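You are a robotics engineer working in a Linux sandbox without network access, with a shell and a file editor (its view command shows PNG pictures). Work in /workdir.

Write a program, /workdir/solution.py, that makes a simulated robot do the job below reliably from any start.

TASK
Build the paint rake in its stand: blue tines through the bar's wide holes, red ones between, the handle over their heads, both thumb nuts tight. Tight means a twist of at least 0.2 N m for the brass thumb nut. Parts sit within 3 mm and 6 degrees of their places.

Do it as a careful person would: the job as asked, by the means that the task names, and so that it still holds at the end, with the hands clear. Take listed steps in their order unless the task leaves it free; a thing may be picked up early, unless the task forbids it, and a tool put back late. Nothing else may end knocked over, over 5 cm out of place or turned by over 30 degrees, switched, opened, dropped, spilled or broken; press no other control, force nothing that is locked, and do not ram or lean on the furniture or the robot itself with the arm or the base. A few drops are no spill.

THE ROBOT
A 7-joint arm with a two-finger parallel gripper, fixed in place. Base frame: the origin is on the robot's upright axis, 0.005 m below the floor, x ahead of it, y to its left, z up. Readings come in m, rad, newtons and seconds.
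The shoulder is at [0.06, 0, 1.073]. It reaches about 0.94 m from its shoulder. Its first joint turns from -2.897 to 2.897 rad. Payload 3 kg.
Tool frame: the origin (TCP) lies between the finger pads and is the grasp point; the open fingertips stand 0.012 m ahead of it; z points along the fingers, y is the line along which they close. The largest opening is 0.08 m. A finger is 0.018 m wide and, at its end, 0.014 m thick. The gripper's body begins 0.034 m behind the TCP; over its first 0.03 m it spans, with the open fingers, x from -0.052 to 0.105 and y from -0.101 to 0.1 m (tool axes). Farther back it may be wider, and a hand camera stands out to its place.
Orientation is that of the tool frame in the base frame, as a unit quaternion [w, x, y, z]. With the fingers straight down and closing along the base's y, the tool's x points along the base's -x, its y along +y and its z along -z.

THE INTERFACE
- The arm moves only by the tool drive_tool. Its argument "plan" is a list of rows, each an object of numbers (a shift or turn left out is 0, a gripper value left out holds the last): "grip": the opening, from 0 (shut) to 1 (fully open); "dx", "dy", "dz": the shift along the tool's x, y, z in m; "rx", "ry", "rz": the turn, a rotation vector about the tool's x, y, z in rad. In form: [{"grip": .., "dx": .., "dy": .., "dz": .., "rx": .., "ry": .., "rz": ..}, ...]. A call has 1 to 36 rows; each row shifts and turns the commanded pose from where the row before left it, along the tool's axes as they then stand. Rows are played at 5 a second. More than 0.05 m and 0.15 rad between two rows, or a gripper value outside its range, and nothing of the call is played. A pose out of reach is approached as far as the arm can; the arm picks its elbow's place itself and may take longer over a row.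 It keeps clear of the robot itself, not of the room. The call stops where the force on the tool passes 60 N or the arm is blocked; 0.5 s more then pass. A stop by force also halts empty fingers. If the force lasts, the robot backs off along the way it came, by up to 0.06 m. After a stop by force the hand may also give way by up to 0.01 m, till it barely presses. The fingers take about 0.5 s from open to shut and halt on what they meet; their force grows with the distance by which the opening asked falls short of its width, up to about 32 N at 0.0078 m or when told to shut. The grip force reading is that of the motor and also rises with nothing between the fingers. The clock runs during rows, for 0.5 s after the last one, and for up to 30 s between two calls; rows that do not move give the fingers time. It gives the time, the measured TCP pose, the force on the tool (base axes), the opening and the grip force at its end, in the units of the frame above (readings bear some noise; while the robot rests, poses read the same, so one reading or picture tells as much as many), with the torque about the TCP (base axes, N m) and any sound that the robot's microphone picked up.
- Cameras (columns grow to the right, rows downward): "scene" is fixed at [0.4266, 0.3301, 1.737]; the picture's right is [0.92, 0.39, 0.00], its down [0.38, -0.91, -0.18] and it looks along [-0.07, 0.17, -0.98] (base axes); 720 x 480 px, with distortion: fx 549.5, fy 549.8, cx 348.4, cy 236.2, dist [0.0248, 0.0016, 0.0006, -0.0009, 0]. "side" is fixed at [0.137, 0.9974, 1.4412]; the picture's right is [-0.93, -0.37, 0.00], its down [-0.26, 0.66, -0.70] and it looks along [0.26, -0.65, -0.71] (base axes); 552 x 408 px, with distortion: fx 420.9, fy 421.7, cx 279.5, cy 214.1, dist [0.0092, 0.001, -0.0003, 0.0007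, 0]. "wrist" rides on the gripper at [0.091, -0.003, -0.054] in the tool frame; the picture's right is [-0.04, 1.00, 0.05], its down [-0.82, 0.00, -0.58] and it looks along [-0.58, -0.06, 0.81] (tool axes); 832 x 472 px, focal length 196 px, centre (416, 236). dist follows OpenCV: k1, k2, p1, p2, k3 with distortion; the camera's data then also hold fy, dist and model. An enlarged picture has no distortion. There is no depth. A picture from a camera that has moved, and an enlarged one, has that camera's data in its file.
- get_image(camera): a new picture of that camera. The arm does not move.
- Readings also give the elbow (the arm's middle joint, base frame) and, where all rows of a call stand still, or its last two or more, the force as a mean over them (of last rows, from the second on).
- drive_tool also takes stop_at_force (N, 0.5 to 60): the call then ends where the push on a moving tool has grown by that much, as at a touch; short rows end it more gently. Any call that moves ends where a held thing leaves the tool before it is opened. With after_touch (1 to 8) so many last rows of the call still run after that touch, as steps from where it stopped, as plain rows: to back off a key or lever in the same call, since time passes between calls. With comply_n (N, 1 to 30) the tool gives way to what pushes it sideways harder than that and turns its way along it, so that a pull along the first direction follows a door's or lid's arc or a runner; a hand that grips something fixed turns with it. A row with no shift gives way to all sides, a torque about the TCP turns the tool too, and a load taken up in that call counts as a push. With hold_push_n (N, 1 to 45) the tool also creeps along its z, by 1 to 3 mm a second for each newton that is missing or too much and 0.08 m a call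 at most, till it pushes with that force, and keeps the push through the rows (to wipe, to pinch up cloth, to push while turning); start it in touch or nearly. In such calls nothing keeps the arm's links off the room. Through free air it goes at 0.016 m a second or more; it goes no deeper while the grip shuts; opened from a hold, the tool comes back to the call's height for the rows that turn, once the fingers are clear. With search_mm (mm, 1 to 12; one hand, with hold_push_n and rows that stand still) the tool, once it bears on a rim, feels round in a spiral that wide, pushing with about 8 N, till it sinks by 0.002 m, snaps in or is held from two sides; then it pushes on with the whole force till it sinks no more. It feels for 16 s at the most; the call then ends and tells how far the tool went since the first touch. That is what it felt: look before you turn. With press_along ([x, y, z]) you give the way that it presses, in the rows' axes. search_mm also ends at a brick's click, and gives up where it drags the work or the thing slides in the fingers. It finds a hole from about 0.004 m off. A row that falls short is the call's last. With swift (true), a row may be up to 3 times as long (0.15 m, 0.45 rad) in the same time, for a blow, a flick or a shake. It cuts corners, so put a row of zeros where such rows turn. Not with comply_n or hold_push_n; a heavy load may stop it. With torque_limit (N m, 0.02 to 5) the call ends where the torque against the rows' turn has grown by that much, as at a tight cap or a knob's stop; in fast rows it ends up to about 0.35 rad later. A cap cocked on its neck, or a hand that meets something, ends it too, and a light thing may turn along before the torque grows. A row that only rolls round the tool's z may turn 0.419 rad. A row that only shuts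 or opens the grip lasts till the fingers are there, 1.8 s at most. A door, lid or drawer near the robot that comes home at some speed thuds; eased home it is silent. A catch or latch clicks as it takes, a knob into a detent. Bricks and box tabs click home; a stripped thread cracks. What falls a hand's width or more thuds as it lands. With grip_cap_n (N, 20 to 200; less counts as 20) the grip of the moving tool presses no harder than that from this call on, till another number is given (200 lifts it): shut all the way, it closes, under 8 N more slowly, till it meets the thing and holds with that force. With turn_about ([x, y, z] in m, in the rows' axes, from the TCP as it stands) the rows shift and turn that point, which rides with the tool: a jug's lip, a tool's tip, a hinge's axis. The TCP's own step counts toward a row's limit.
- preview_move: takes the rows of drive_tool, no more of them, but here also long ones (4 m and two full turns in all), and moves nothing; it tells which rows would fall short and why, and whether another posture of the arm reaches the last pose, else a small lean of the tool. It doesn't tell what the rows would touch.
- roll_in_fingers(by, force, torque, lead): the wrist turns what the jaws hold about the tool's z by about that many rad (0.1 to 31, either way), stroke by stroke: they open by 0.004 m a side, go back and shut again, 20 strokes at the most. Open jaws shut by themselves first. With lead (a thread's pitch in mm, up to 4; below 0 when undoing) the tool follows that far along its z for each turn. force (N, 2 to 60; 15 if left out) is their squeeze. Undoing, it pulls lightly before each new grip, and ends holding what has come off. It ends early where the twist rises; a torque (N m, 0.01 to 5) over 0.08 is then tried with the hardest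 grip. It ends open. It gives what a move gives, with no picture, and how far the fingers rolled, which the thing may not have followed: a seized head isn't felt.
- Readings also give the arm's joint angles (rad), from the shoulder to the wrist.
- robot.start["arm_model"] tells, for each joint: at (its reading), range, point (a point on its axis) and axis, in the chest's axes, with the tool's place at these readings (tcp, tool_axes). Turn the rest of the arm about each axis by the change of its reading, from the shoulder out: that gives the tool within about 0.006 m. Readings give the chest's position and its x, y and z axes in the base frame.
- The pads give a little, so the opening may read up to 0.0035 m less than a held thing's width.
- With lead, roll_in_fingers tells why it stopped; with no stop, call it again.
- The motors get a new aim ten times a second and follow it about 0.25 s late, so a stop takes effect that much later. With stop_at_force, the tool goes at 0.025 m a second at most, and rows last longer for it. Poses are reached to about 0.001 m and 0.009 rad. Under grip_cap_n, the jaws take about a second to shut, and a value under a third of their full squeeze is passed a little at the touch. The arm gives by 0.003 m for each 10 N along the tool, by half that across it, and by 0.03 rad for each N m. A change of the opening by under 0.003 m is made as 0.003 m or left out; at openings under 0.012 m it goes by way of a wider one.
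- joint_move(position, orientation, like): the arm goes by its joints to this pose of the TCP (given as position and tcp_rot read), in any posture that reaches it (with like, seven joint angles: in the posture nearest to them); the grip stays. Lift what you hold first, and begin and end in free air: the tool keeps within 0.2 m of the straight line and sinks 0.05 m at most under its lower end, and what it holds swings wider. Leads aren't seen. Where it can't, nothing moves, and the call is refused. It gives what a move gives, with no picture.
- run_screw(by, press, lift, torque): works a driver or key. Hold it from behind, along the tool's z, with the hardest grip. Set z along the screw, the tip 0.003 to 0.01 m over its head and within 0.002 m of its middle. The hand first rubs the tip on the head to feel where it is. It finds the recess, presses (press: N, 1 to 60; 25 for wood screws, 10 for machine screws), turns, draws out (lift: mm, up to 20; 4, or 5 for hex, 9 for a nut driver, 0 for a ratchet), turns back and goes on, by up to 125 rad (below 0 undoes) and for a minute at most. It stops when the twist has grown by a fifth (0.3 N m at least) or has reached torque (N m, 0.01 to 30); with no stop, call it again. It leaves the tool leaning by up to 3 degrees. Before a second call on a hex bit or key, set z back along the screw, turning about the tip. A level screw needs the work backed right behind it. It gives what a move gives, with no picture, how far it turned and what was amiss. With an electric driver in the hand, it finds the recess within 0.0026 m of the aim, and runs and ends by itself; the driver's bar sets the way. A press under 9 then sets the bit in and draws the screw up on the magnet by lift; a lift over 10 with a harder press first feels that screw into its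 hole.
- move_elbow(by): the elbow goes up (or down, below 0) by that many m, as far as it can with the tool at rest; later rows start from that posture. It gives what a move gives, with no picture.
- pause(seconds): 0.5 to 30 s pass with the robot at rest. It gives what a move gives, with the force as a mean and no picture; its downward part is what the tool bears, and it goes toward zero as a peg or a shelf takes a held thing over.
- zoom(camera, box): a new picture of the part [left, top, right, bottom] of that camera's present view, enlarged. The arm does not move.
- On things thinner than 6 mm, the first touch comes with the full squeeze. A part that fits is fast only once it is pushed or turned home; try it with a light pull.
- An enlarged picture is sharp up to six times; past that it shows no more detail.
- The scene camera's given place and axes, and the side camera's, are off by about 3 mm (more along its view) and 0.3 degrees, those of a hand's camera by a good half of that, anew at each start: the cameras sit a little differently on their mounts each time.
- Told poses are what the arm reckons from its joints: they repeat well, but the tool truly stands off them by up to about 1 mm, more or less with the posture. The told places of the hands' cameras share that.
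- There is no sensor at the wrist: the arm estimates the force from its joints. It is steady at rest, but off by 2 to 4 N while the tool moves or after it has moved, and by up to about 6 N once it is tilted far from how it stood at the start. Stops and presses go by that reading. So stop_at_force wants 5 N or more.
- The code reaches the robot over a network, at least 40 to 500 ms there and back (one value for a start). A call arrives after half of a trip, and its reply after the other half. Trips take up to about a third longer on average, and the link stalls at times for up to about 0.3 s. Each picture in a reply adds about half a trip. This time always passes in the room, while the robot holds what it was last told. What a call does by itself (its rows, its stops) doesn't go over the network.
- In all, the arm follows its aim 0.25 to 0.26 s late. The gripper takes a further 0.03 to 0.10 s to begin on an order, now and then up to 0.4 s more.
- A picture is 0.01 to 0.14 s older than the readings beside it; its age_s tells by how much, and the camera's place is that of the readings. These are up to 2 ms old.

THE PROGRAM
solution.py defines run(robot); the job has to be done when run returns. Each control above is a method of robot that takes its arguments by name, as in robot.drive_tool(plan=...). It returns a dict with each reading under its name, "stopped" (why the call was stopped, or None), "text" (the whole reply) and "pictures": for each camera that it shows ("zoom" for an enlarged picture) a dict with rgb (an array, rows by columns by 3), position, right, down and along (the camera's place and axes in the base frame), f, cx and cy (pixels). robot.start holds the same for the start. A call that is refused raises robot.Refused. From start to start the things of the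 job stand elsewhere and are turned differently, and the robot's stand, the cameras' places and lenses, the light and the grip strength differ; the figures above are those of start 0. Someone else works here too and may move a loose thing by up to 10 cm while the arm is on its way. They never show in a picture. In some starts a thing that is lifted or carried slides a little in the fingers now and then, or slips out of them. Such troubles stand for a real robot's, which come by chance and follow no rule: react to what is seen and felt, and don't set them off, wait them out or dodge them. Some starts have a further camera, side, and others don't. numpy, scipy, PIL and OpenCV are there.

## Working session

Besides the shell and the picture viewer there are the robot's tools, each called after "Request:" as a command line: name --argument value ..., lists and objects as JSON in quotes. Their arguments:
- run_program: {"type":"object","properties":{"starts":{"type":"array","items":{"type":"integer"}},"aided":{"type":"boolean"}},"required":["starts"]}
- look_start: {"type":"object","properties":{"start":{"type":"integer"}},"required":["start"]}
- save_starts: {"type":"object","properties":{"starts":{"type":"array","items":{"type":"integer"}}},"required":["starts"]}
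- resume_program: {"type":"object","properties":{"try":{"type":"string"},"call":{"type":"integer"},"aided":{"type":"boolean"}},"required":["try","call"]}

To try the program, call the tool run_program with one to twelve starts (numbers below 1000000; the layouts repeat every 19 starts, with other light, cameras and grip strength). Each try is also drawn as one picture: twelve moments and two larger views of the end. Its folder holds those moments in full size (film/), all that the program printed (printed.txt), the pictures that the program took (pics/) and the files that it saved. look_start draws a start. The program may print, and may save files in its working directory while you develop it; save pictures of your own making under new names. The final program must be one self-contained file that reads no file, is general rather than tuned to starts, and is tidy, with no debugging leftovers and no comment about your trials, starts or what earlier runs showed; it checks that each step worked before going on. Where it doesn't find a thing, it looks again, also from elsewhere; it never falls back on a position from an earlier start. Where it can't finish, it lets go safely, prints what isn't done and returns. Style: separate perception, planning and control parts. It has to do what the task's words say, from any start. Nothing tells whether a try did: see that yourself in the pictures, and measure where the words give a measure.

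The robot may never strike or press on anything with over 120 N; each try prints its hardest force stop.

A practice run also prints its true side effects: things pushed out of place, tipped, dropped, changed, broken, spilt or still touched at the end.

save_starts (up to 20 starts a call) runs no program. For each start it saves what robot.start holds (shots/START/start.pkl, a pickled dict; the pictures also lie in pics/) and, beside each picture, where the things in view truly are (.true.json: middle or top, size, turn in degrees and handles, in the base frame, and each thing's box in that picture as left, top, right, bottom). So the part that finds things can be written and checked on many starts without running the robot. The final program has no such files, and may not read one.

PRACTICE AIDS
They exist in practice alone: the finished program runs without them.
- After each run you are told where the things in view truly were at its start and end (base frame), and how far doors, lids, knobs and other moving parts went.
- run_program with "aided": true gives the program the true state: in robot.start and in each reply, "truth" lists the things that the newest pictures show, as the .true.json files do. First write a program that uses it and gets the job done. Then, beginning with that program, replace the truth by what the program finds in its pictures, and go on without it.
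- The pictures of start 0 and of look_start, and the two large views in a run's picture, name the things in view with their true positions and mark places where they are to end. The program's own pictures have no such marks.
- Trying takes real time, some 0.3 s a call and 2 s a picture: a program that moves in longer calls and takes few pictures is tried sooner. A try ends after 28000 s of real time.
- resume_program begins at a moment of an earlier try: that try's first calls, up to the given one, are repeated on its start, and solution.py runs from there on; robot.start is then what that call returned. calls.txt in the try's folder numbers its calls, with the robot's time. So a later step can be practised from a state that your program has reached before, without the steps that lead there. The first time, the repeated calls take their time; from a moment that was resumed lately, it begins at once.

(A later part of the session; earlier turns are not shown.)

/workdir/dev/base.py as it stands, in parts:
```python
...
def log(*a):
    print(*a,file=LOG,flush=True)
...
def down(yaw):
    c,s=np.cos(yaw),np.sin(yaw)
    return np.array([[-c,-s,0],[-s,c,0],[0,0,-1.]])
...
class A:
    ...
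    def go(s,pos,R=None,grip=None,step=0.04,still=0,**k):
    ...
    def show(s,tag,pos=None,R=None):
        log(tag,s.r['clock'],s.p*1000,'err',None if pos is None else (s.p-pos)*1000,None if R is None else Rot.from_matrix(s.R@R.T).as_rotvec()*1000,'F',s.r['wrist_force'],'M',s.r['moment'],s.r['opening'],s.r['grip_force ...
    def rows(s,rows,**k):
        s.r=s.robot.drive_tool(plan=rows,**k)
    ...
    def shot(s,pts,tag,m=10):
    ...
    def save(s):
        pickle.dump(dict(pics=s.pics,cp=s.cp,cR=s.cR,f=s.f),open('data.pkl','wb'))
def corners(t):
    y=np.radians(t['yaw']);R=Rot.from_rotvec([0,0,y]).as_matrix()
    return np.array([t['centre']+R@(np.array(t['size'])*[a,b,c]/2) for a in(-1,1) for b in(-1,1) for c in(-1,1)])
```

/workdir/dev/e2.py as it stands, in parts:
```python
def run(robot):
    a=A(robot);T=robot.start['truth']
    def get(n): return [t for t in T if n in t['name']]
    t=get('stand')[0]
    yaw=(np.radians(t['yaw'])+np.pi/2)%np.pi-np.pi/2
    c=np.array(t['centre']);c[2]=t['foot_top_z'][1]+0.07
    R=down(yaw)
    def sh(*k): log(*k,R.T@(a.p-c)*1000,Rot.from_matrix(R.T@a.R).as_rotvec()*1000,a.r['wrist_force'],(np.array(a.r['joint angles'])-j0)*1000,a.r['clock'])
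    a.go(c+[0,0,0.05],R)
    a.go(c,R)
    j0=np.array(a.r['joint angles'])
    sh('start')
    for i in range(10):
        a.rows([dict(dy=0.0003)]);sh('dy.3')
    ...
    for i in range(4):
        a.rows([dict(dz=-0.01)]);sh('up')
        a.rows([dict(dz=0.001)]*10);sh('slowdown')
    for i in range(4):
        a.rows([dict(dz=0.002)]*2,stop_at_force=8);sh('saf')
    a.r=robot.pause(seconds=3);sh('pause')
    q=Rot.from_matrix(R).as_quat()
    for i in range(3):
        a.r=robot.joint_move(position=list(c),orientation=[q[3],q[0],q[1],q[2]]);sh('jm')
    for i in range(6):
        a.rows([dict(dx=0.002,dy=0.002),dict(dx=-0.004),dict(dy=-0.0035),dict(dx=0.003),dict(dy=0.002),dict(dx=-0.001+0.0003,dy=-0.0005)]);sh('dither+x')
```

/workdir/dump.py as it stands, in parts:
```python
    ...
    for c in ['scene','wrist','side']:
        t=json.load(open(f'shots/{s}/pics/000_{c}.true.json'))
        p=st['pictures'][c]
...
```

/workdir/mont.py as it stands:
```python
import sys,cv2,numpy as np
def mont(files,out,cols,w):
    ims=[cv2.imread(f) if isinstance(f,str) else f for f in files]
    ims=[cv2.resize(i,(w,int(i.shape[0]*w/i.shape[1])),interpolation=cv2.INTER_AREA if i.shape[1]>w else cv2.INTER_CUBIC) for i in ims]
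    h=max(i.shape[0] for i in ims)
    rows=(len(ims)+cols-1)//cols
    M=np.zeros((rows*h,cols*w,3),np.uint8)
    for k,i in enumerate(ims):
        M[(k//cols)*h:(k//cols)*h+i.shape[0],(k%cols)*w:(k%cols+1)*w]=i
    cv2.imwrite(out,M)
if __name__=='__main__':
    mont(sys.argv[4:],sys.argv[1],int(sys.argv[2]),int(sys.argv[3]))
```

```bash
cd /workdir && cat runs/004_start3/log.txt
```

```text
go 2.5 [464.1 528.  980.3] err [0.1 1.  0.3] [-4.39 -0.86 -5.66] F [0.4, 0.3, 0.5] M [-0.13, -0.07, -0.23] 0.0801 0.1 None
go 3.5 [463.6 526.3 930.3] err [-0.4 -0.7  0.3] [ 7.71 -2.14  6.97] F [1.1, 0.3, 2.4] M [0.09, 0.1, -0.05] 0.0801 0.0 None
start [-0.02 -0.81 -0.3 ] [-7.71  2.14 -6.97] [1.1, 0.3, 2.4] [0. 0. 0. 0. 0. 0. 0.] 3.5
dy.3 [ 0.02 -0.94 -0.  ] [-5.78  1.6  -4.51] [1.0, 0.2, 1.9] [0. 0. 0. 0. 0. 2. 0.] 4.3
dy.3 [-0.79 -0.34 -0.1 ] [-7.71  2.14 -4.51] [0.0, -0.3, 1.4] [ 0.  2.  0. -4.  0.  3. -2.] 5.0
dy.3 [-0.14  0.55  0.1 ] [-7.71  2.14 -4.51] [0.7, -0.3, 1.6] [ 2.  3.  0. -7.  0.  5.  0.] 5.8
dy.3 [-0.1   0.41  0.1 ] [-7.71  2.14 -4.51] [0.8, -0.4, 1.6] [ 2.  3.  0. -7.  0.  3.  0.] 6.6
dy.3 [-0.19  0.46  0.1 ] [-7.71  2.14 -4.51] [0.7, -0.4, 1.5] [ 2.  3.  0. -7.  0.  3.  0.] 7.3
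dy.3 [-0.19  0.46  0.1 ] [-7.71  2.14 -4.51] [0.8, -0.2, 1.6] [ 2.  3.  0. -7.  0.  3.  0.] 8.1
dy.3 [-0.24  2.13  0.3 ] [-5.78  1.6  -4.51] [1.0, -0.7, 1.2] [  2.   9.   0. -14.   0.   7.   0.] 8.9
dy.3 [-0.29  2.04  0.1 ] [-7.71  2.14 -4.51] [0.9, -0.7, 1.4] [  2.   9.   0. -14.   0.   7.   0.] 9.7
dy.3 [-0.29  2.04  0.2 ] [-7.71  2.14 -4.51] [0.8, -0.6, 1.4] [  2.   9.   0. -14.   0.   7.   0.] 10.5
dy.3 [-0.29  2.04  0.2 ] [-7.71  2.14 -4.51] [1.0, -0.7, 1.3] [  2.   9.   0. -14.   0.   7.   0.] 11.2
dy-1 [-0.29  2.04  0.2 ] [-7.71  2.14 -4.51] [0.9, -0.6, 1.3] [  2.   9.   0. -14.   0.   7.   0.] 12.0
dy-1 [-0.33  0.43 -0.1 ] [-7.71  2.14 -4.51] [1.0, 0.7, 0.1] [ 2.  3.  0. -7.  0.  3.  0.] 12.8
dy-1 [ 0.02 -0.94 -0.  ] [-7.71  2.14 -4.51] [0.9, 0.6, 0.9] [0. 0. 0. 0. 2. 2. 0.] 13.5
still [ 0.02 -0.94 -0.  ] [-7.71  2.14 -4.51] [0.7, 0.7, 1.0] [0. 0. 0. 0. 0. 2. 0.] 16.1
still [ 0.02 -0.94 -0.  ] [-7.71  2.14 -4.51] [0.6, 0.5, 1.1] [0. 0. 0. 0. 0. 2. 0.] 18.6
still [ 0.02 -0.94 -0.  ] [-7.71  2.14 -4.51] [0.6, 0.6, 0.9] [0. 0. 0. 0. 0. 2. 0.] 21.2
updown [ 0.07 -0.86  0.1 ] [-5.78  1.6  -4.51] [0.3, -0.2, 2.5] [0. 0. 0. 0. 2. 2. 0.] 22.2
updown [ 0.21 -0.82  0.1 ] [-7.71  2.14 -6.97] [1.0, 0.3, 1.7] [2. 0. 0. 0. 2. 2. 0.] 23.1
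updown [ 0.15 -0.91 -0.2 ] [-5.78  1.6  -4.51] [1.0, 0.8, 1.4] [ 2.  0. -2. -2.  2.  2.  0.] 24.1
updown [ 0.31 -0.65  0.2 ] [-5.78  1.6  -4.51] [-0.4, 0.4, 0.1] [ 2.  0. -2. -2.  2.  2.  0.] 25.1
updown+y [ 0.09 -0.05  0.4 ] [-5.78  1.6  -4.51] [1.0, 0.2, 1.2] [ 4.  2. -2. -4.  2.  2.  0.] 26.0
updown+y [ 0.22 -0.02  0.3 ] [-5.78  1.6  -4.51] [0.6, -0.4, 2.7] [ 4.  2. -4. -4.  2.  2.  0.] 27.0
updown+y [-0.58  0.58 -0.  ] [-7.71  2.14 -4.51] [0.3, -0.2, 1.7] [ 4.  3. -4. -7.  2.  3. -2.] 28.0
updown+y [-0.33  0.43  0.4 ] [-5.78  1.6  -4.51] [0.4, 0.3, 2.7] [ 5.  3. -4. -7.  2.  3. -2.] 28.9
updown+y [-0.22  0.6  -0.2 ] [-5.78  1.6  -4.51] [0.0, 0.5, 1.3] [ 5.  3. -4. -7.  3.  5. -2.] 29.9
updown+y [0.02 0.81 0.1 ] [-5.78  1.6  -6.97] [-1.6, -0.2, 1.6] [ 5.  3. -5. -9.  3.  5. -2.] 30.9
up [  0.14   0.62 -10.  ] [-5.25  3.53 -4.51] [-0.8, 0.6, -2.2] [  4. -11.  -2. -14.   9.  24.  -5.] 31.8
slowdown [-0.15  0.91  0.6 ] [-5.78  1.6  -6.97] [0.1, -0.5, 0.4] [ 7.  5. -7. -9.  3.  3. -2.] 34.3
up [-0.21  0.82 -9.6 ] [-5.25  3.53 -4.51] [0.8, -0.7, -1.7] [  5.  -9.  -4. -14.  10.  23.  -5.] 35.1
slowdown [-0.48  1.34 -0.  ] [-7.71  2.14 -6.97] [2.6, 0.6, 2.3] [  9.   5.  -7. -11.   5.   5.  -4.] 37.6
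up [-0.41  1.06 -9.9 ] [-5.25  3.53 -4.51] [1.3, 0.9, -2.0] [  5.  -9.  -5. -16.  10.  24.  -5.] 38.4
slowdown [-0.17  1.27  0.4 ] [-5.78  1.6  -6.97] [1.0, 0.2, 1.5] [  9.   5.  -9. -11.   5.   5.  -2.] 40.9
up [ 0.02  0.81 -9.3 ] [-5.25  3.53 -4.51] [0.0, -0.3, -1.4] [  7.  -9.  -5. -14.  10.  23.  -5.] 41.7
slowdown [-0.15  1.49  0.1 ] [-5.78  1.6  -6.97] [-0.6, -1.1, 2.1] [ 11.   5. -11. -12.   5.   5.  -4.] 44.3
saf [-0.24  0.96  4.  ] [-7.71  2.14 -6.97] [0.4, -1.0, 2.0] [ 11.  10. -12.  -7.   3.  -4.  -2.] 45.2
saf [-0.19  1.05  8.1 ] [-5.78  1.6  -6.97] [1.3, -1.8, 2.1] [ 12.  16. -12.  -5.   2. -11.  -2.] 46.2
saf [-0.19  1.05 12.3 ] [-5.78  1.6  -6.97] [1.2, -1.8, 2.3] [ 14.  23. -14.  -4.   0. -19.   0.] 47.2
saf [-0.34  1.37 16.  ] [-7.71  2.14 -6.97] [0.4, -1.0, 2.0] [ 14.  28. -16.  -4.  -2. -25.   2.] 48.1
pause [-0.39  1.29 16.1 ] [-7.71  2.14 -4.51] [0.4, -1.0, 2.1] [ 14.  28. -16.  -4.  -2. -25.   2.] 51.7
jm [ 0.38  0.24 -0.1 ] [0.   0.   1.81] [-0.5, -1.2, -0.8] [ 156.  -11. -175.  -11.  106.    5.  -56.] 52.7
jm [ 0.46  0.19 -0.  ] [-0.53 -1.93  1.81] [-0.3, -1.1, -0.8] [ 156.  -11. -173.  -11.  105.    5.  -56.] 53.5
jm [0.46 0.19 0.1 ] [-0.53 -1.93  1.81] [-0.4, -1.2, -0.8] [ 156.  -11. -173.  -11.  105.    5.  -56.] 54.2
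dither+x [0.86 0.07 0.2 ] [-0.53 -1.93  1.81] [0.4, -0.9, 2.3] [ 156.  -12. -173.   -9.  105.    3.  -54.] 56.0
dither+x [ 0.84 -0.15 -0.  ] [-0.53 -1.93  1.81] [1.2, 0.6, 2.5] [ 156.  -12. -173.   -7.  105.    3.  -54.] 57.8
dither+x [1.49 0.15 0.1 ] [-0.53 -1.93  1.81] [0.1, -2.0, 1.2] [ 157.  -12. -173.   -9.  105.    3.  -53.] 59.5
dither+x [1.63 0.19 0.2 ] [-0.53 -1.93  1.81] [-0.5, -0.6, 1.3] [ 157.  -11. -173.   -9.  105.    3.  -53.] 61.3
dither+x [ 1.8   0.08 -0.  ] [-0.53 -1.93  1.81] [-1.0, -0.3, 0.8] [ 157.  -12. -173.   -9.  105.    3.  -53.] 63.0
dither+x [ 2.38  0.08 -0.1 ] [-0.53 -1.93  1.81] [-0.6, -0.5, 2.1] [ 157.  -12. -173.   -7.  105.    3.  -53.] 64.8
```

```bash
cd /workdir && cat > dev/ba.py <<'E'
import pickle,sys,json,numpy as np,cv2
from scipy.spatial.transform import Rotation as Rot
from scipy.optimize import least_squares
np.set_printoptions(precision=3,suppress=True,linewidth=200)
def truth(s):
    seen={}
    for c in ['scene','wrist','side']:
        for th in json.load(open(f'shots/{s}/pics/000_{c}.true.json'))['things']: seen[(th['name'],tuple(th['centre']))]=th
    return list(seen.values())
class V:
    def __init__(s,p,he=np.zeros(6),df=0):
        s.pic=p;R=np.array([p['right'],p['down'],p['along']]).T
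        R=Rot.from_matrix(R).as_matrix()
        s.p=p['position']+R@he[:3];s.R=R@Rot.from_rotvec(he[3:6]).as_matrix();s.f=p['f']*(1+df);s.c=np.array([p['cx'],p['cy']])-0.5;s.rgb=p['rgb']
    def proj(s,X):
        d=(np.array(X)-s.p)@s.R
        return s.c+s.f*d[...,:2]/d[...,2:]
    def ray(s,u):
        d=np.concatenate([(np.array(u)-s.c)/s.f,np.ones(np.shape(u)[:-1]+(1,))],-1)@s.R.T
        return d/np.linalg.norm(d,axis=-1,keepdims=True)
    def plane(s,u,z):
        d=s.ray(u);return s.p+d*((z-s.p[2])/d[...,2:])
def patch(v,c,yaw,hx,hy,res):
    xs=np.arange(-hx,hx+res/2,res);ys=np.arange(-hy,hy+res/2,res)
    X,Y=np.meshgrid(xs,ys);R=Rot.from_rotvec([0,0,yaw]).as_matrix()
    P=np.stack([X,Y,0*X],-1)@R.T+c
    u=v.proj(P).astype(np.float32)
    return cv2.remap(v.rgb,u[...,0],u[...,1],cv2.INTER_LINEAR),P
def calib(run,s,verbose=True):
    D=pickle.load(open(f'runs/{run}_start{s}/data.pkl','rb'))
    t=[q for q in truth(s) if 'bar' in q['name']][0]
    sc=t['size'][0]/.24;sz=t['size'][2]/.048;yaw=np.radians(t['yaw'])
    c=np.array(t['centre']);c[2]=t['foot_top_z'][0]+.012*sz
    obs=[];pics=[p['pic'] for p in D['pics'] if p['tag']=='bar']
    ax=np.array([np.cos(yaw),np.sin(yaw),0])
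    for i,p in enumerate(pics):
        v=V(p)
        for k in range(6):
            im,P=patch(v,c+ax*(k-2.5)*.028*sc,yaw,.010,.010,.0001)
            g=im[...,0].astype(float);m=(g<0.62*np.median(g)).astype(np.uint8)
            n,l,st,ce=cv2.connectedComponentsWithStats(m)
            ok=[j for j in range(1,n) if st[j,4]>500 and st[j,0]>0 and st[j,1]>0 and st[j,0]+st[j,2]<200 and st[j,1]+st[j,3]<200]
            if len(ok)!=1: continue
            j=ok[0];X=P[l==j].mean(0);obs.append((i,k,v.proj(X),2*np.sqrt(st[j,4]/np.pi)*.1))
    def res(x):
        vs=[V(p,x[:6],x[24] if len(x)>24 else 0) for p in pics];H=x[6:24].reshape(6,3)
        return np.concatenate([(vs[i].plane(u,H[k,2])-H[k])[:2]*1000 for i,k,u,d in obs])
    x0=np.r_[np.zeros(6),np.concatenate([c+ax*(k-2.5)*.028*sc for k in range(6)])]
    for x in (np.r_[x0,0],x0):
        r=least_squares(res,x,x_scale=1e-3,loss='soft_l1',f_scale=.1)
        if verbose: print('he',r.x[:6]*1000,r.x[24:],'rms',np.sqrt(np.mean(r.fun**2)))
    H=r.x[6:24].reshape(6,3)
    if verbose:
        print('s',sc,sz,'true',t['centre'],t['foot_top_z'],H.mean(0)*1000,'pitch',np.linalg.norm(np.diff(H,axis=0),axis=1)/sc*1000,H[:,2]*1000)
        print('dia',[round(np.mean([o[3] for o in obs if o[1]==k])/sc,2) for k in range(6)])
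        f=r.fun.reshape(-1,2)
        for i in range(len(pics)):
            e=f[[o[0]==i for o in obs]];print(i,len(e),e.mean(0),e.std(0))
    return D,r.x[:6],H
if __name__=='__main__':
    for s in (1,3): calib('003',s)
E
python3 dev/ba.py
```

```text
he [  0.713   3.569  -5.921   5.652 -16.103  16.509] [0.004] rms 0.05220691159122715
he [  1.092   3.486  -5.92    4.484 -19.879  21.071] [] rms 0.053849645712956765
s 1.0 0.9583333333333333 true [0.452, 0.329, 0.847] [0.824, 0.87] [452.867 329.148 848.917] pitch [27.946 27.942 27.944 27.924 27.917] [848.671 848.86  848.861 848.942 849.066 849.104]
dia [np.float64(8.77), np.float64(4.61), np.float64(4.67), np.float64(4.63), np.float64(4.65), np.float64(8.89)]
0 6 [-0.08   0.029] [0.032 0.026]
1 6 [-0.026  0.008] [0.027 0.02 ]
2 5 [ 0.001 -0.003] [0.023 0.062]
3 5 [0.025 0.032] [0.039 0.033]
4 5 [ 0.017 -0.007] [0.045 0.023]
5 5 [ 0.066 -0.085] [0.041 0.024]
6 5 [0.018 0.017] [0.02 0.06]
he [ -0.243 -19.331  32.537   2.898  -1.836   7.358] [-0.001] rms 0.08509097506254147
he [ -0.457 -18.806  31.582   2.892  -0.068   4.228] [] rms 0.08508202520300316
s 1.0958333333333334 1.0625 true [0.346, 0.417, 0.818] [0.792, 0.843] [345.534 417.451 770.47 ] pitch [28.065 28.044 28.044 28.033 28.06 ] [770.46  770.607 770.499 770.472 770.442 770.34 ]
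dia [np.float64(8.55), np.float64(4.7), np.float64(4.73), np.float64(4.72), np.float64(4.73), np.float64(8.68)]
0 6 [-0.029  0.037] [0.038 0.021]
1 6 [0.056 0.001] [0.022 0.013]
2 6 [-0.207  0.057] [0.03  0.016]
3 6 [-0.023 -0.005] [0.015 0.026]
4 6 [0.015 0.026] [0.024 0.027]
5 6 [-0.009 -0.118] [0.029 0.059]
6 6 [ 0.148 -0.038] [0.02  0.018]
```

```bash
cd /workdir && cat > dev/e3.py <<'E'
def run(robot):
    a=A(robot);T=robot.start['truth']
    def get(n): return [t for t in T if n in t['name']]
    def jm(c,R):
        q=Rot.from_matrix(R).as_quat()
        a.r=robot.joint_move(position=list(c),orientation=[q[3],q[0],q[1],q[2]],like=a.r['joint angles']);a.show('jm',c,R);log(a.r['joint angles'])
    t=get('bar')[0]
    yaw=(np.radians(t['yaw'])+np.pi/2)%np.pi
    c=np.array(t['centre']);c[2]=t['foot_top_z'][0]+0.16
    R0=down(yaw)
    a.go(c+[0,0,0.05],R0)
    for dy,tx,ty,ox,oy,oz in [(0,0,0,-.06,0,-.03),(0,.4,0,-.06,.04,0),(0,-.4,0,-.06,-.04,0),(-1.57,0,0,0,0,-.03),(1.57,0,0,0,0,-.03),(0,0,-.4,.0,0,0)]:
        R=down(yaw+dy)@Rot.from_rotvec([tx,ty,0]).as_matrix()
        if dy==1.57: a.go(c,R0)
        a.go(c+down(yaw+dy)@[ox,oy,-oz],R,still=2)
        a.shot(corners(t),'bar')
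    t=get('stand')[0]
    yaw=(np.radians(t['yaw'])+np.pi/2)%np.pi
    c=np.array(t['centre']);c[2]=t['foot_top_z'][1]+0.03
    a.go(c+[0,0,.05],down(yaw))
    e=c+down(yaw)[:,1]*t['size'][0]*0.42
    pts=[e+[x,y,z] for x in(-.025,.025) for y in (-.025,.025) for z in(-.03,-.07)]
    for dy,o in [(0,0.0),(0,-.08),(1.57,0.02),(-1.57,0)]:
        if dy==-1.57: a.go(e+[0,0,.02],down(yaw))
        a.go(e+down(yaw+dy)[:,0]*o+[0,0,0.02*(o<0)],down(yaw+dy),still=2);a.shot(pts,'stand')
    a.go(c+[0,0,.03],down(yaw),still=2);a.shot(corners(t),'stand')
    for n in ['blue','red']:
        t=get(n)[0]
        c=np.array(t['centre']);c[2]=t['foot_top_z'][1]
        R=down(-0.8)
        a.go(c+[0,0,.06],R,grip=.3)
        jm(c+[0,0,.03],R)
        hand=lambda:[a.p+a.R@[x,y,z] for x in(-.01,.01) for y in (-.02,.02) for z in(-.01,.06)]
        a.shot(hand(),'pre'+n)
        a.rows([dict(dz=0.0135)]*2,stop_at_force=8);a.show('down')
        a.shot(hand(),'at'+n)
        a.rows([dict(grip=0)]);a.show('shut')
        a.shot(hand(),'shut'+n)
        a.rows([dict(dz=-0.02)]*4);a.show('up')
        a.shot(hand(),'held'+n)
        for cam in ['side']:
            u=proj(robot.start['pictures'][cam],a.p-[0,0,.02])
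            try: log(robot.zoom(camera=cam,box=[int(u[0]-46),int(u[1]-34),int(u[0]+46),int(u[1]+34)]).get('truth'))
            except robot.Refused as ex: log(ex)
        a.rows([dict(dz=0.02)]*4,stop_at_force=8);a.show('down')
        a.rows([dict(grip=0.3)]);a.show('open')
        a.go(c+[0,0,.06],R,grip=.3)
    a.save()
E
cat dev/base.py dev/e3.py > solution.py
```

```text
(no output)
```

Request:
run_program --starts '[1,3]' --aided true

```text
start 1: the program ran to its end; ended at 77 s after 52 calls; force stops 0; side effects: none; picture: runs/005_start1/film.png
truly, at the start (base frame, m): grey rake stand middle [0.571, 0.33, 0.855], turned -63.0 degrees; rake bar middle [0.452, 0.329, 0.847], turned -58.0 degrees; broad blue tine middle [0.395, 0.508, 0.857], turned -4.0 degrees; fine red tine middle [0.371, 0.54, 0.857], turned -50.0 degrees; fine red tine middle [0.42, 0.477, 0.857], turned -81.0 degrees; fine red tine middle [0.43, 0.535, 0.857], turned -133.0 degrees; fine red tine middle [0.455, 0.504, 0.857], turned 88.0 degrees; broad blue tine middle [0.405, 0.567, 0.857], turned 116.0 degrees; rake handle middle [0.608, 0.064, 0.843], turned -62.0 degrees; brass thumb nut middle [0.73, 0.175, 0.831], turned -38.0 degrees; brass thumb nut middle [0.66, 0.08, 0.831], turned -85.0 degrees; tine block middle [0.413, 0.522, 0.848], turned -52.0 degrees; rubber dabber middle [0.671, 0.503, 0.87], turned -64.0 degrees
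truly, at the end (base frame, m): grey rake stand middle [0.571, 0.33, 0.855], turned -63.0 degrees; rake bar middle [0.452, 0.329, 0.847], turned -58.0 degrees; broad blue tine middle [0.395, 0.508, 0.857], turned -4.0 degrees; fine red tine middle [0.37, 0.54, 0.857], turned -50.0 degrees; fine red tine middle [0.42, 0.477, 0.857], turned -81.0 degrees; fine red tine middle [0.43, 0.535, 0.857], turned -133.0 degrees; fine red tine middle [0.455, 0.504, 0.857], turned 88.0 degrees; broad blue tine middle [0.405, 0.567, 0.857], turned 116.0 degrees; rake handle middle [0.608, 0.064, 0.843], turned -62.0 degrees; brass thumb nut middle [0.73, 0.175, 0.831], turned -38.0 degrees; brass thumb nut middle [0.66, 0.08, 0.831], turned -85.0 degrees; tine block middle [0.412, 0.522, 0.848], turned -52.0 degrees; teaspoon middle [0.609, 0.614, 0.836], turned -60.0 degrees; fork middle [0.651, 0.612, 0.839], turned -64.0 degrees; rubber dabber middle [0.671, 0.503, 0.87], turned -64.0 degrees; tool tray middle [0.679, 0.604, 0.833], turned -64.0 degrees

start 3: the program ran to its end; ended at 67 s after 52 calls; force stops 0; side effects: none; picture: runs/005_start3/film.png
truly, at the start (base frame, m): grey rake stand middle [0.464, 0.527, 0.826], turned -31.0 degrees; rake bar middle [0.346, 0.417, 0.818], turned -44.0 degrees; broad blue tine middle [0.232, 0.655, 0.828], turned -36.0 degrees; fine red tine middle [0.202, 0.687, 0.828], turned -45.0 degrees; fine red tine middle [0.262, 0.623, 0.828], turned 105.0 degrees; fine red tine middle [0.267, 0.688, 0.828], turned -20.0 degrees; fine red tine middle [0.298, 0.656, 0.828], turned -6.0 degrees; broad blue tine middle [0.237, 0.72, 0.828], turned 168.0 degrees; rake handle middle [0.64, 0.188, 0.814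], turned -35.0 degrees; brass thumb nut middle [0.642, 0.331, 0.8], turned -102.0 degrees; brass thumb nut middle [0.672, 0.262, 0.8], turned 69.0 degrees
truly, at the end (base frame, m): grey rake stand middle [0.464, 0.527, 0.826], turned -31.0 degrees; rake bar middle [0.346, 0.417, 0.818], turned -44.0 degrees; broad blue tine middle [0.232, 0.654, 0.828], turned -36.0 degrees; fine red tine middle [0.202, 0.687, 0.828], turned -45.0 degrees; fine red tine middle [0.263, 0.623, 0.828], turned 105.0 degrees; fine red tine middle [0.267, 0.688, 0.828], turned -20.0 degrees; fine red tine middle [0.298, 0.656, 0.828], turned -6.0 degrees; broad blue tine middle [0.237, 0.72, 0.828], turned 168.0 degrees; rake handle middle [0.64, 0.188, 0.814], turned -35.0 degrees; brass thumb nut middle [0.642, 0.331, 0.8], turned -102.0 degrees; brass thumb nut middle [0.672, 0.262, 0.8], turned 69.0 degrees; tine block middle [0.25, 0.671, 0.819], turned -47.0 degrees; teaspoon middle [0.396, 0.818, 0.803], turned -61.0 degrees; rubber dabber middle [0.462, 0.694, 0.832], turned -65.0 degrees; fork middle [0.443, 0.816, 0.805], turned -65.0 degrees; tool tray middle [0.475, 0.806, 0.8], turned -65.0 degrees
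```

```bash
cd /workdir && tail -22 runs/005_start1/log.txt | cut -c1-220; python3 -c "
import sys;sys.path.insert(0,'dev')
from ba import *
for s in (1,3): calib('005',s)
"; P=runs/005_start1/pics;python3 mont.py v/m1.png 2 832 $(ls $P/*zoom.png | tail -n +7 | head -4);python3 mont.py v/m2.png 3 600 $(ls $P/*zoom.png | tail -9)
```

```text
go 40.7 [521.4 427.9 915.9] err [ 0.36 -0.15 -0.1 ] [ 0.66 -2.75  4.89] F [0.4, -0.8, 1.3] M [0.33, 0.13, 0.1] 0.08 0.0 None
go 44.7 [570.  330.2 946. ] err [-1.   0.2 -0. ] [ 4.36 -1.01 -3.1 ] F [1.7, 0.0, 1.4] M [0.21, 0.35, 0.14] 0.08 0.0 None
go 47.9 [395.8 507.1 943.7] err [ 0.8 -0.9 -0.3] [-5.24 -2.13  0.72] F [1.7, -0.3, 1.2] M [0.18, 0.4, -0.02] 0.0243 0.1 None
jm 49.0 [394.8 508.1 914.1] err [-0.2  0.1  0.1] [-1.84  0.78 -3.74] F [0.6, -0.1, 0.8] M [0.16, 0.07, 0.03] 0.0243 0.2 None
[0.951, 0.377, 0.038, 1.988, -0.021, 0.782, 1.806]
down 51.2 [394.8 507.6 887.1] err None None F [-0.1, -0.2, 1.3] M [0.31, -0.01, 0.2] 0.0243 0.0 None
shut 52.8 [394.8 507.7 887.3] err None None F [-0.1, -0.7, 1.4] M [0.35, -0.02, 0.21] 0.0115 32.4 None
up 54.8 [394.8 507.9 966.9] err None None F [0.5, 0.3, 1.1] M [0.21, 0.06, 0.06] 0.0115 32.8 None
[{'name': 'grey rake stand', 'centre': [0.571, 0.33, 0.855], 'size': [0.262, 0.07, 0.061], 'yaw': -63.0, 'tilt': 0, 'foot_top_z': [0.824, 0.886]}, {'name': 'rake bar', 'centre': [0.452, 0.329, 0.847], 'size': [0.24, 0.03
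down 59.6 [395.2 508.3 887.3] err None None F [0.8, -0.9, 2.1] M [0.31, 0.22, 0.3] 0.0115 33.6 None
open 60.8 [395.1 508.3 887.2] err None None F [0.7, -1.0, 1.4] M [0.32, 0.22, 0.29] 0.0237 0.0 None
go 61.9 [394.6 507.2 943.5] err [-0.4 -0.8 -0.5] [ 5.52 -2.34  3.34] F [0.1, -0.2, 0.4] M [0.21, 0.09, 0.03] 0.0237 0.0 None
go 63.1 [370.8 540.  943.7] err [-0.2  0.  -0.3] [-4.46 -0.28  5.19] F [1.4, -0.4, 1.4] M [0.22, 0.15, 0.13] 0.0237 0.2 None
jm 64.2 [371.4 540.6 914.3] err [0.4 0.6 0.3] [-1.06  2.62  5.19] F [0.8, -0.4, 0.7] M [0.23, 0.15, 0.2] 0.0237 0.0 None
[1.031, 0.414, 0.019, 1.925, -0.01, 0.805, 1.852]
down 66.5 [370.8 539.9 887.1] err None None F [-0.4, -0.2, 2.3] M [0.24, -0.01, 0.22] 0.0237 0.1 None
shut 68.0 [370.7 539.8 887.2] err None None F [-0.3, -0.2, 2.3] M [0.22, 0.0, 0.22] 0.0115 32.9 None
up 70.0 [370.6 539.8 967.1] err None None F [0.3, -0.6, 0.4] M [0.16, 0.05, 0.05] 0.0115 33.2 None
[{'name': 'grey rake stand', 'centre': [0.571, 0.33, 0.855], 'size': [0.262, 0.07, 0.061], 'yaw': -63.0, 'tilt': 0, 'foot_top_z': [0.824, 0.886]}, {'name': 'rake bar', 'centre': [0.452, 0.329, 0.847], 'size': [0.24, 0.03
down 74.8 [370.5 540.3 887.3] err None None F [2.0, -0.9, 3.0] M [0.37, 0.27, 0.15] 0.0115 33.0 None
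open 76.0 [370.4 540.1 887.3] err None None F [1.9, -0.9, 2.2] M [0.36, 0.27, 0.15] 0.0237 0.1 None
go 77.2 [371.6 539.5 943.9] err [ 0.6 -0.5 -0.1] [ 0.    0.   -3.74] F [1.3, -0.6, 0.0] M [0.24, 0.13, 0.12] 0.0237 0.0 None
he [-0.805 -2.852  1.597  4.339  1.114 -2.151] [0.007] rms 0.11080927250864592
he [-0.622 -3.042  2.716  3.453  0.113 -2.104] [] rms 0.1110784509728992
s 1.0 0.9583333333333333 true [0.452, 0.329, 0.847] [0.824, 0.87] [453.083 329.092 837.729] pitch [28.023 28.042 28.043 28.005 28.014] [837.614 837.662 837.665 837.788 837.891 837.756]
dia [np.float64(8.84), np.float64(4.79), np.float64(4.77), np.float64(4.86), np.float64(4.79), np.float64(8.88)]
0 6 [0.043 0.086] [0.036 0.034]
1 6 [-0.114 -0.226] [0.047 0.043]
2 6 [0.13  0.111] [0.071 0.034]
3 5 [-0.007 -0.071] [0.025 0.029]
4 5 [0.064 0.005] [0.033 0.023]
5 6 [-0.112 -0.001] [0.029 0.027]
he [-1.389 -0.61  -1.494  0.43   0.023  0.71 ] [0.006] rms 0.056818115730536016
he [-1.348 -0.71  -0.454 -0.042 -0.183  0.689] [] rms 0.06277020109324383
s 1.0958333333333334 1.0625 true [0.346, 0.417, 0.818] [0.792, 0.843] [345.534 417.536 807.02 ] pitch [28.087 28.117 28.15  28.103 28.158] [807.168 807.099 807.026 806.994 806.967 806.867]
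dia [np.float64(8.69), np.float64(4.83), np.float64(4.83), np.float64(4.86), np.float64(4.89), np.float64(8.74)]
0 6 [0.064 0.133] [0.028 0.022]
1 6 [-0.001 -0.048] [0.02  0.047]
2 6 [-0.039  0.028] [0.014 0.007]
3 6 [ 0.002 -0.008] [0.014 0.033]
4 6 [-0.001  0.006] [0.022 0.02 ]
5 6 [-0.017 -0.109] [0.01  0.047]
```

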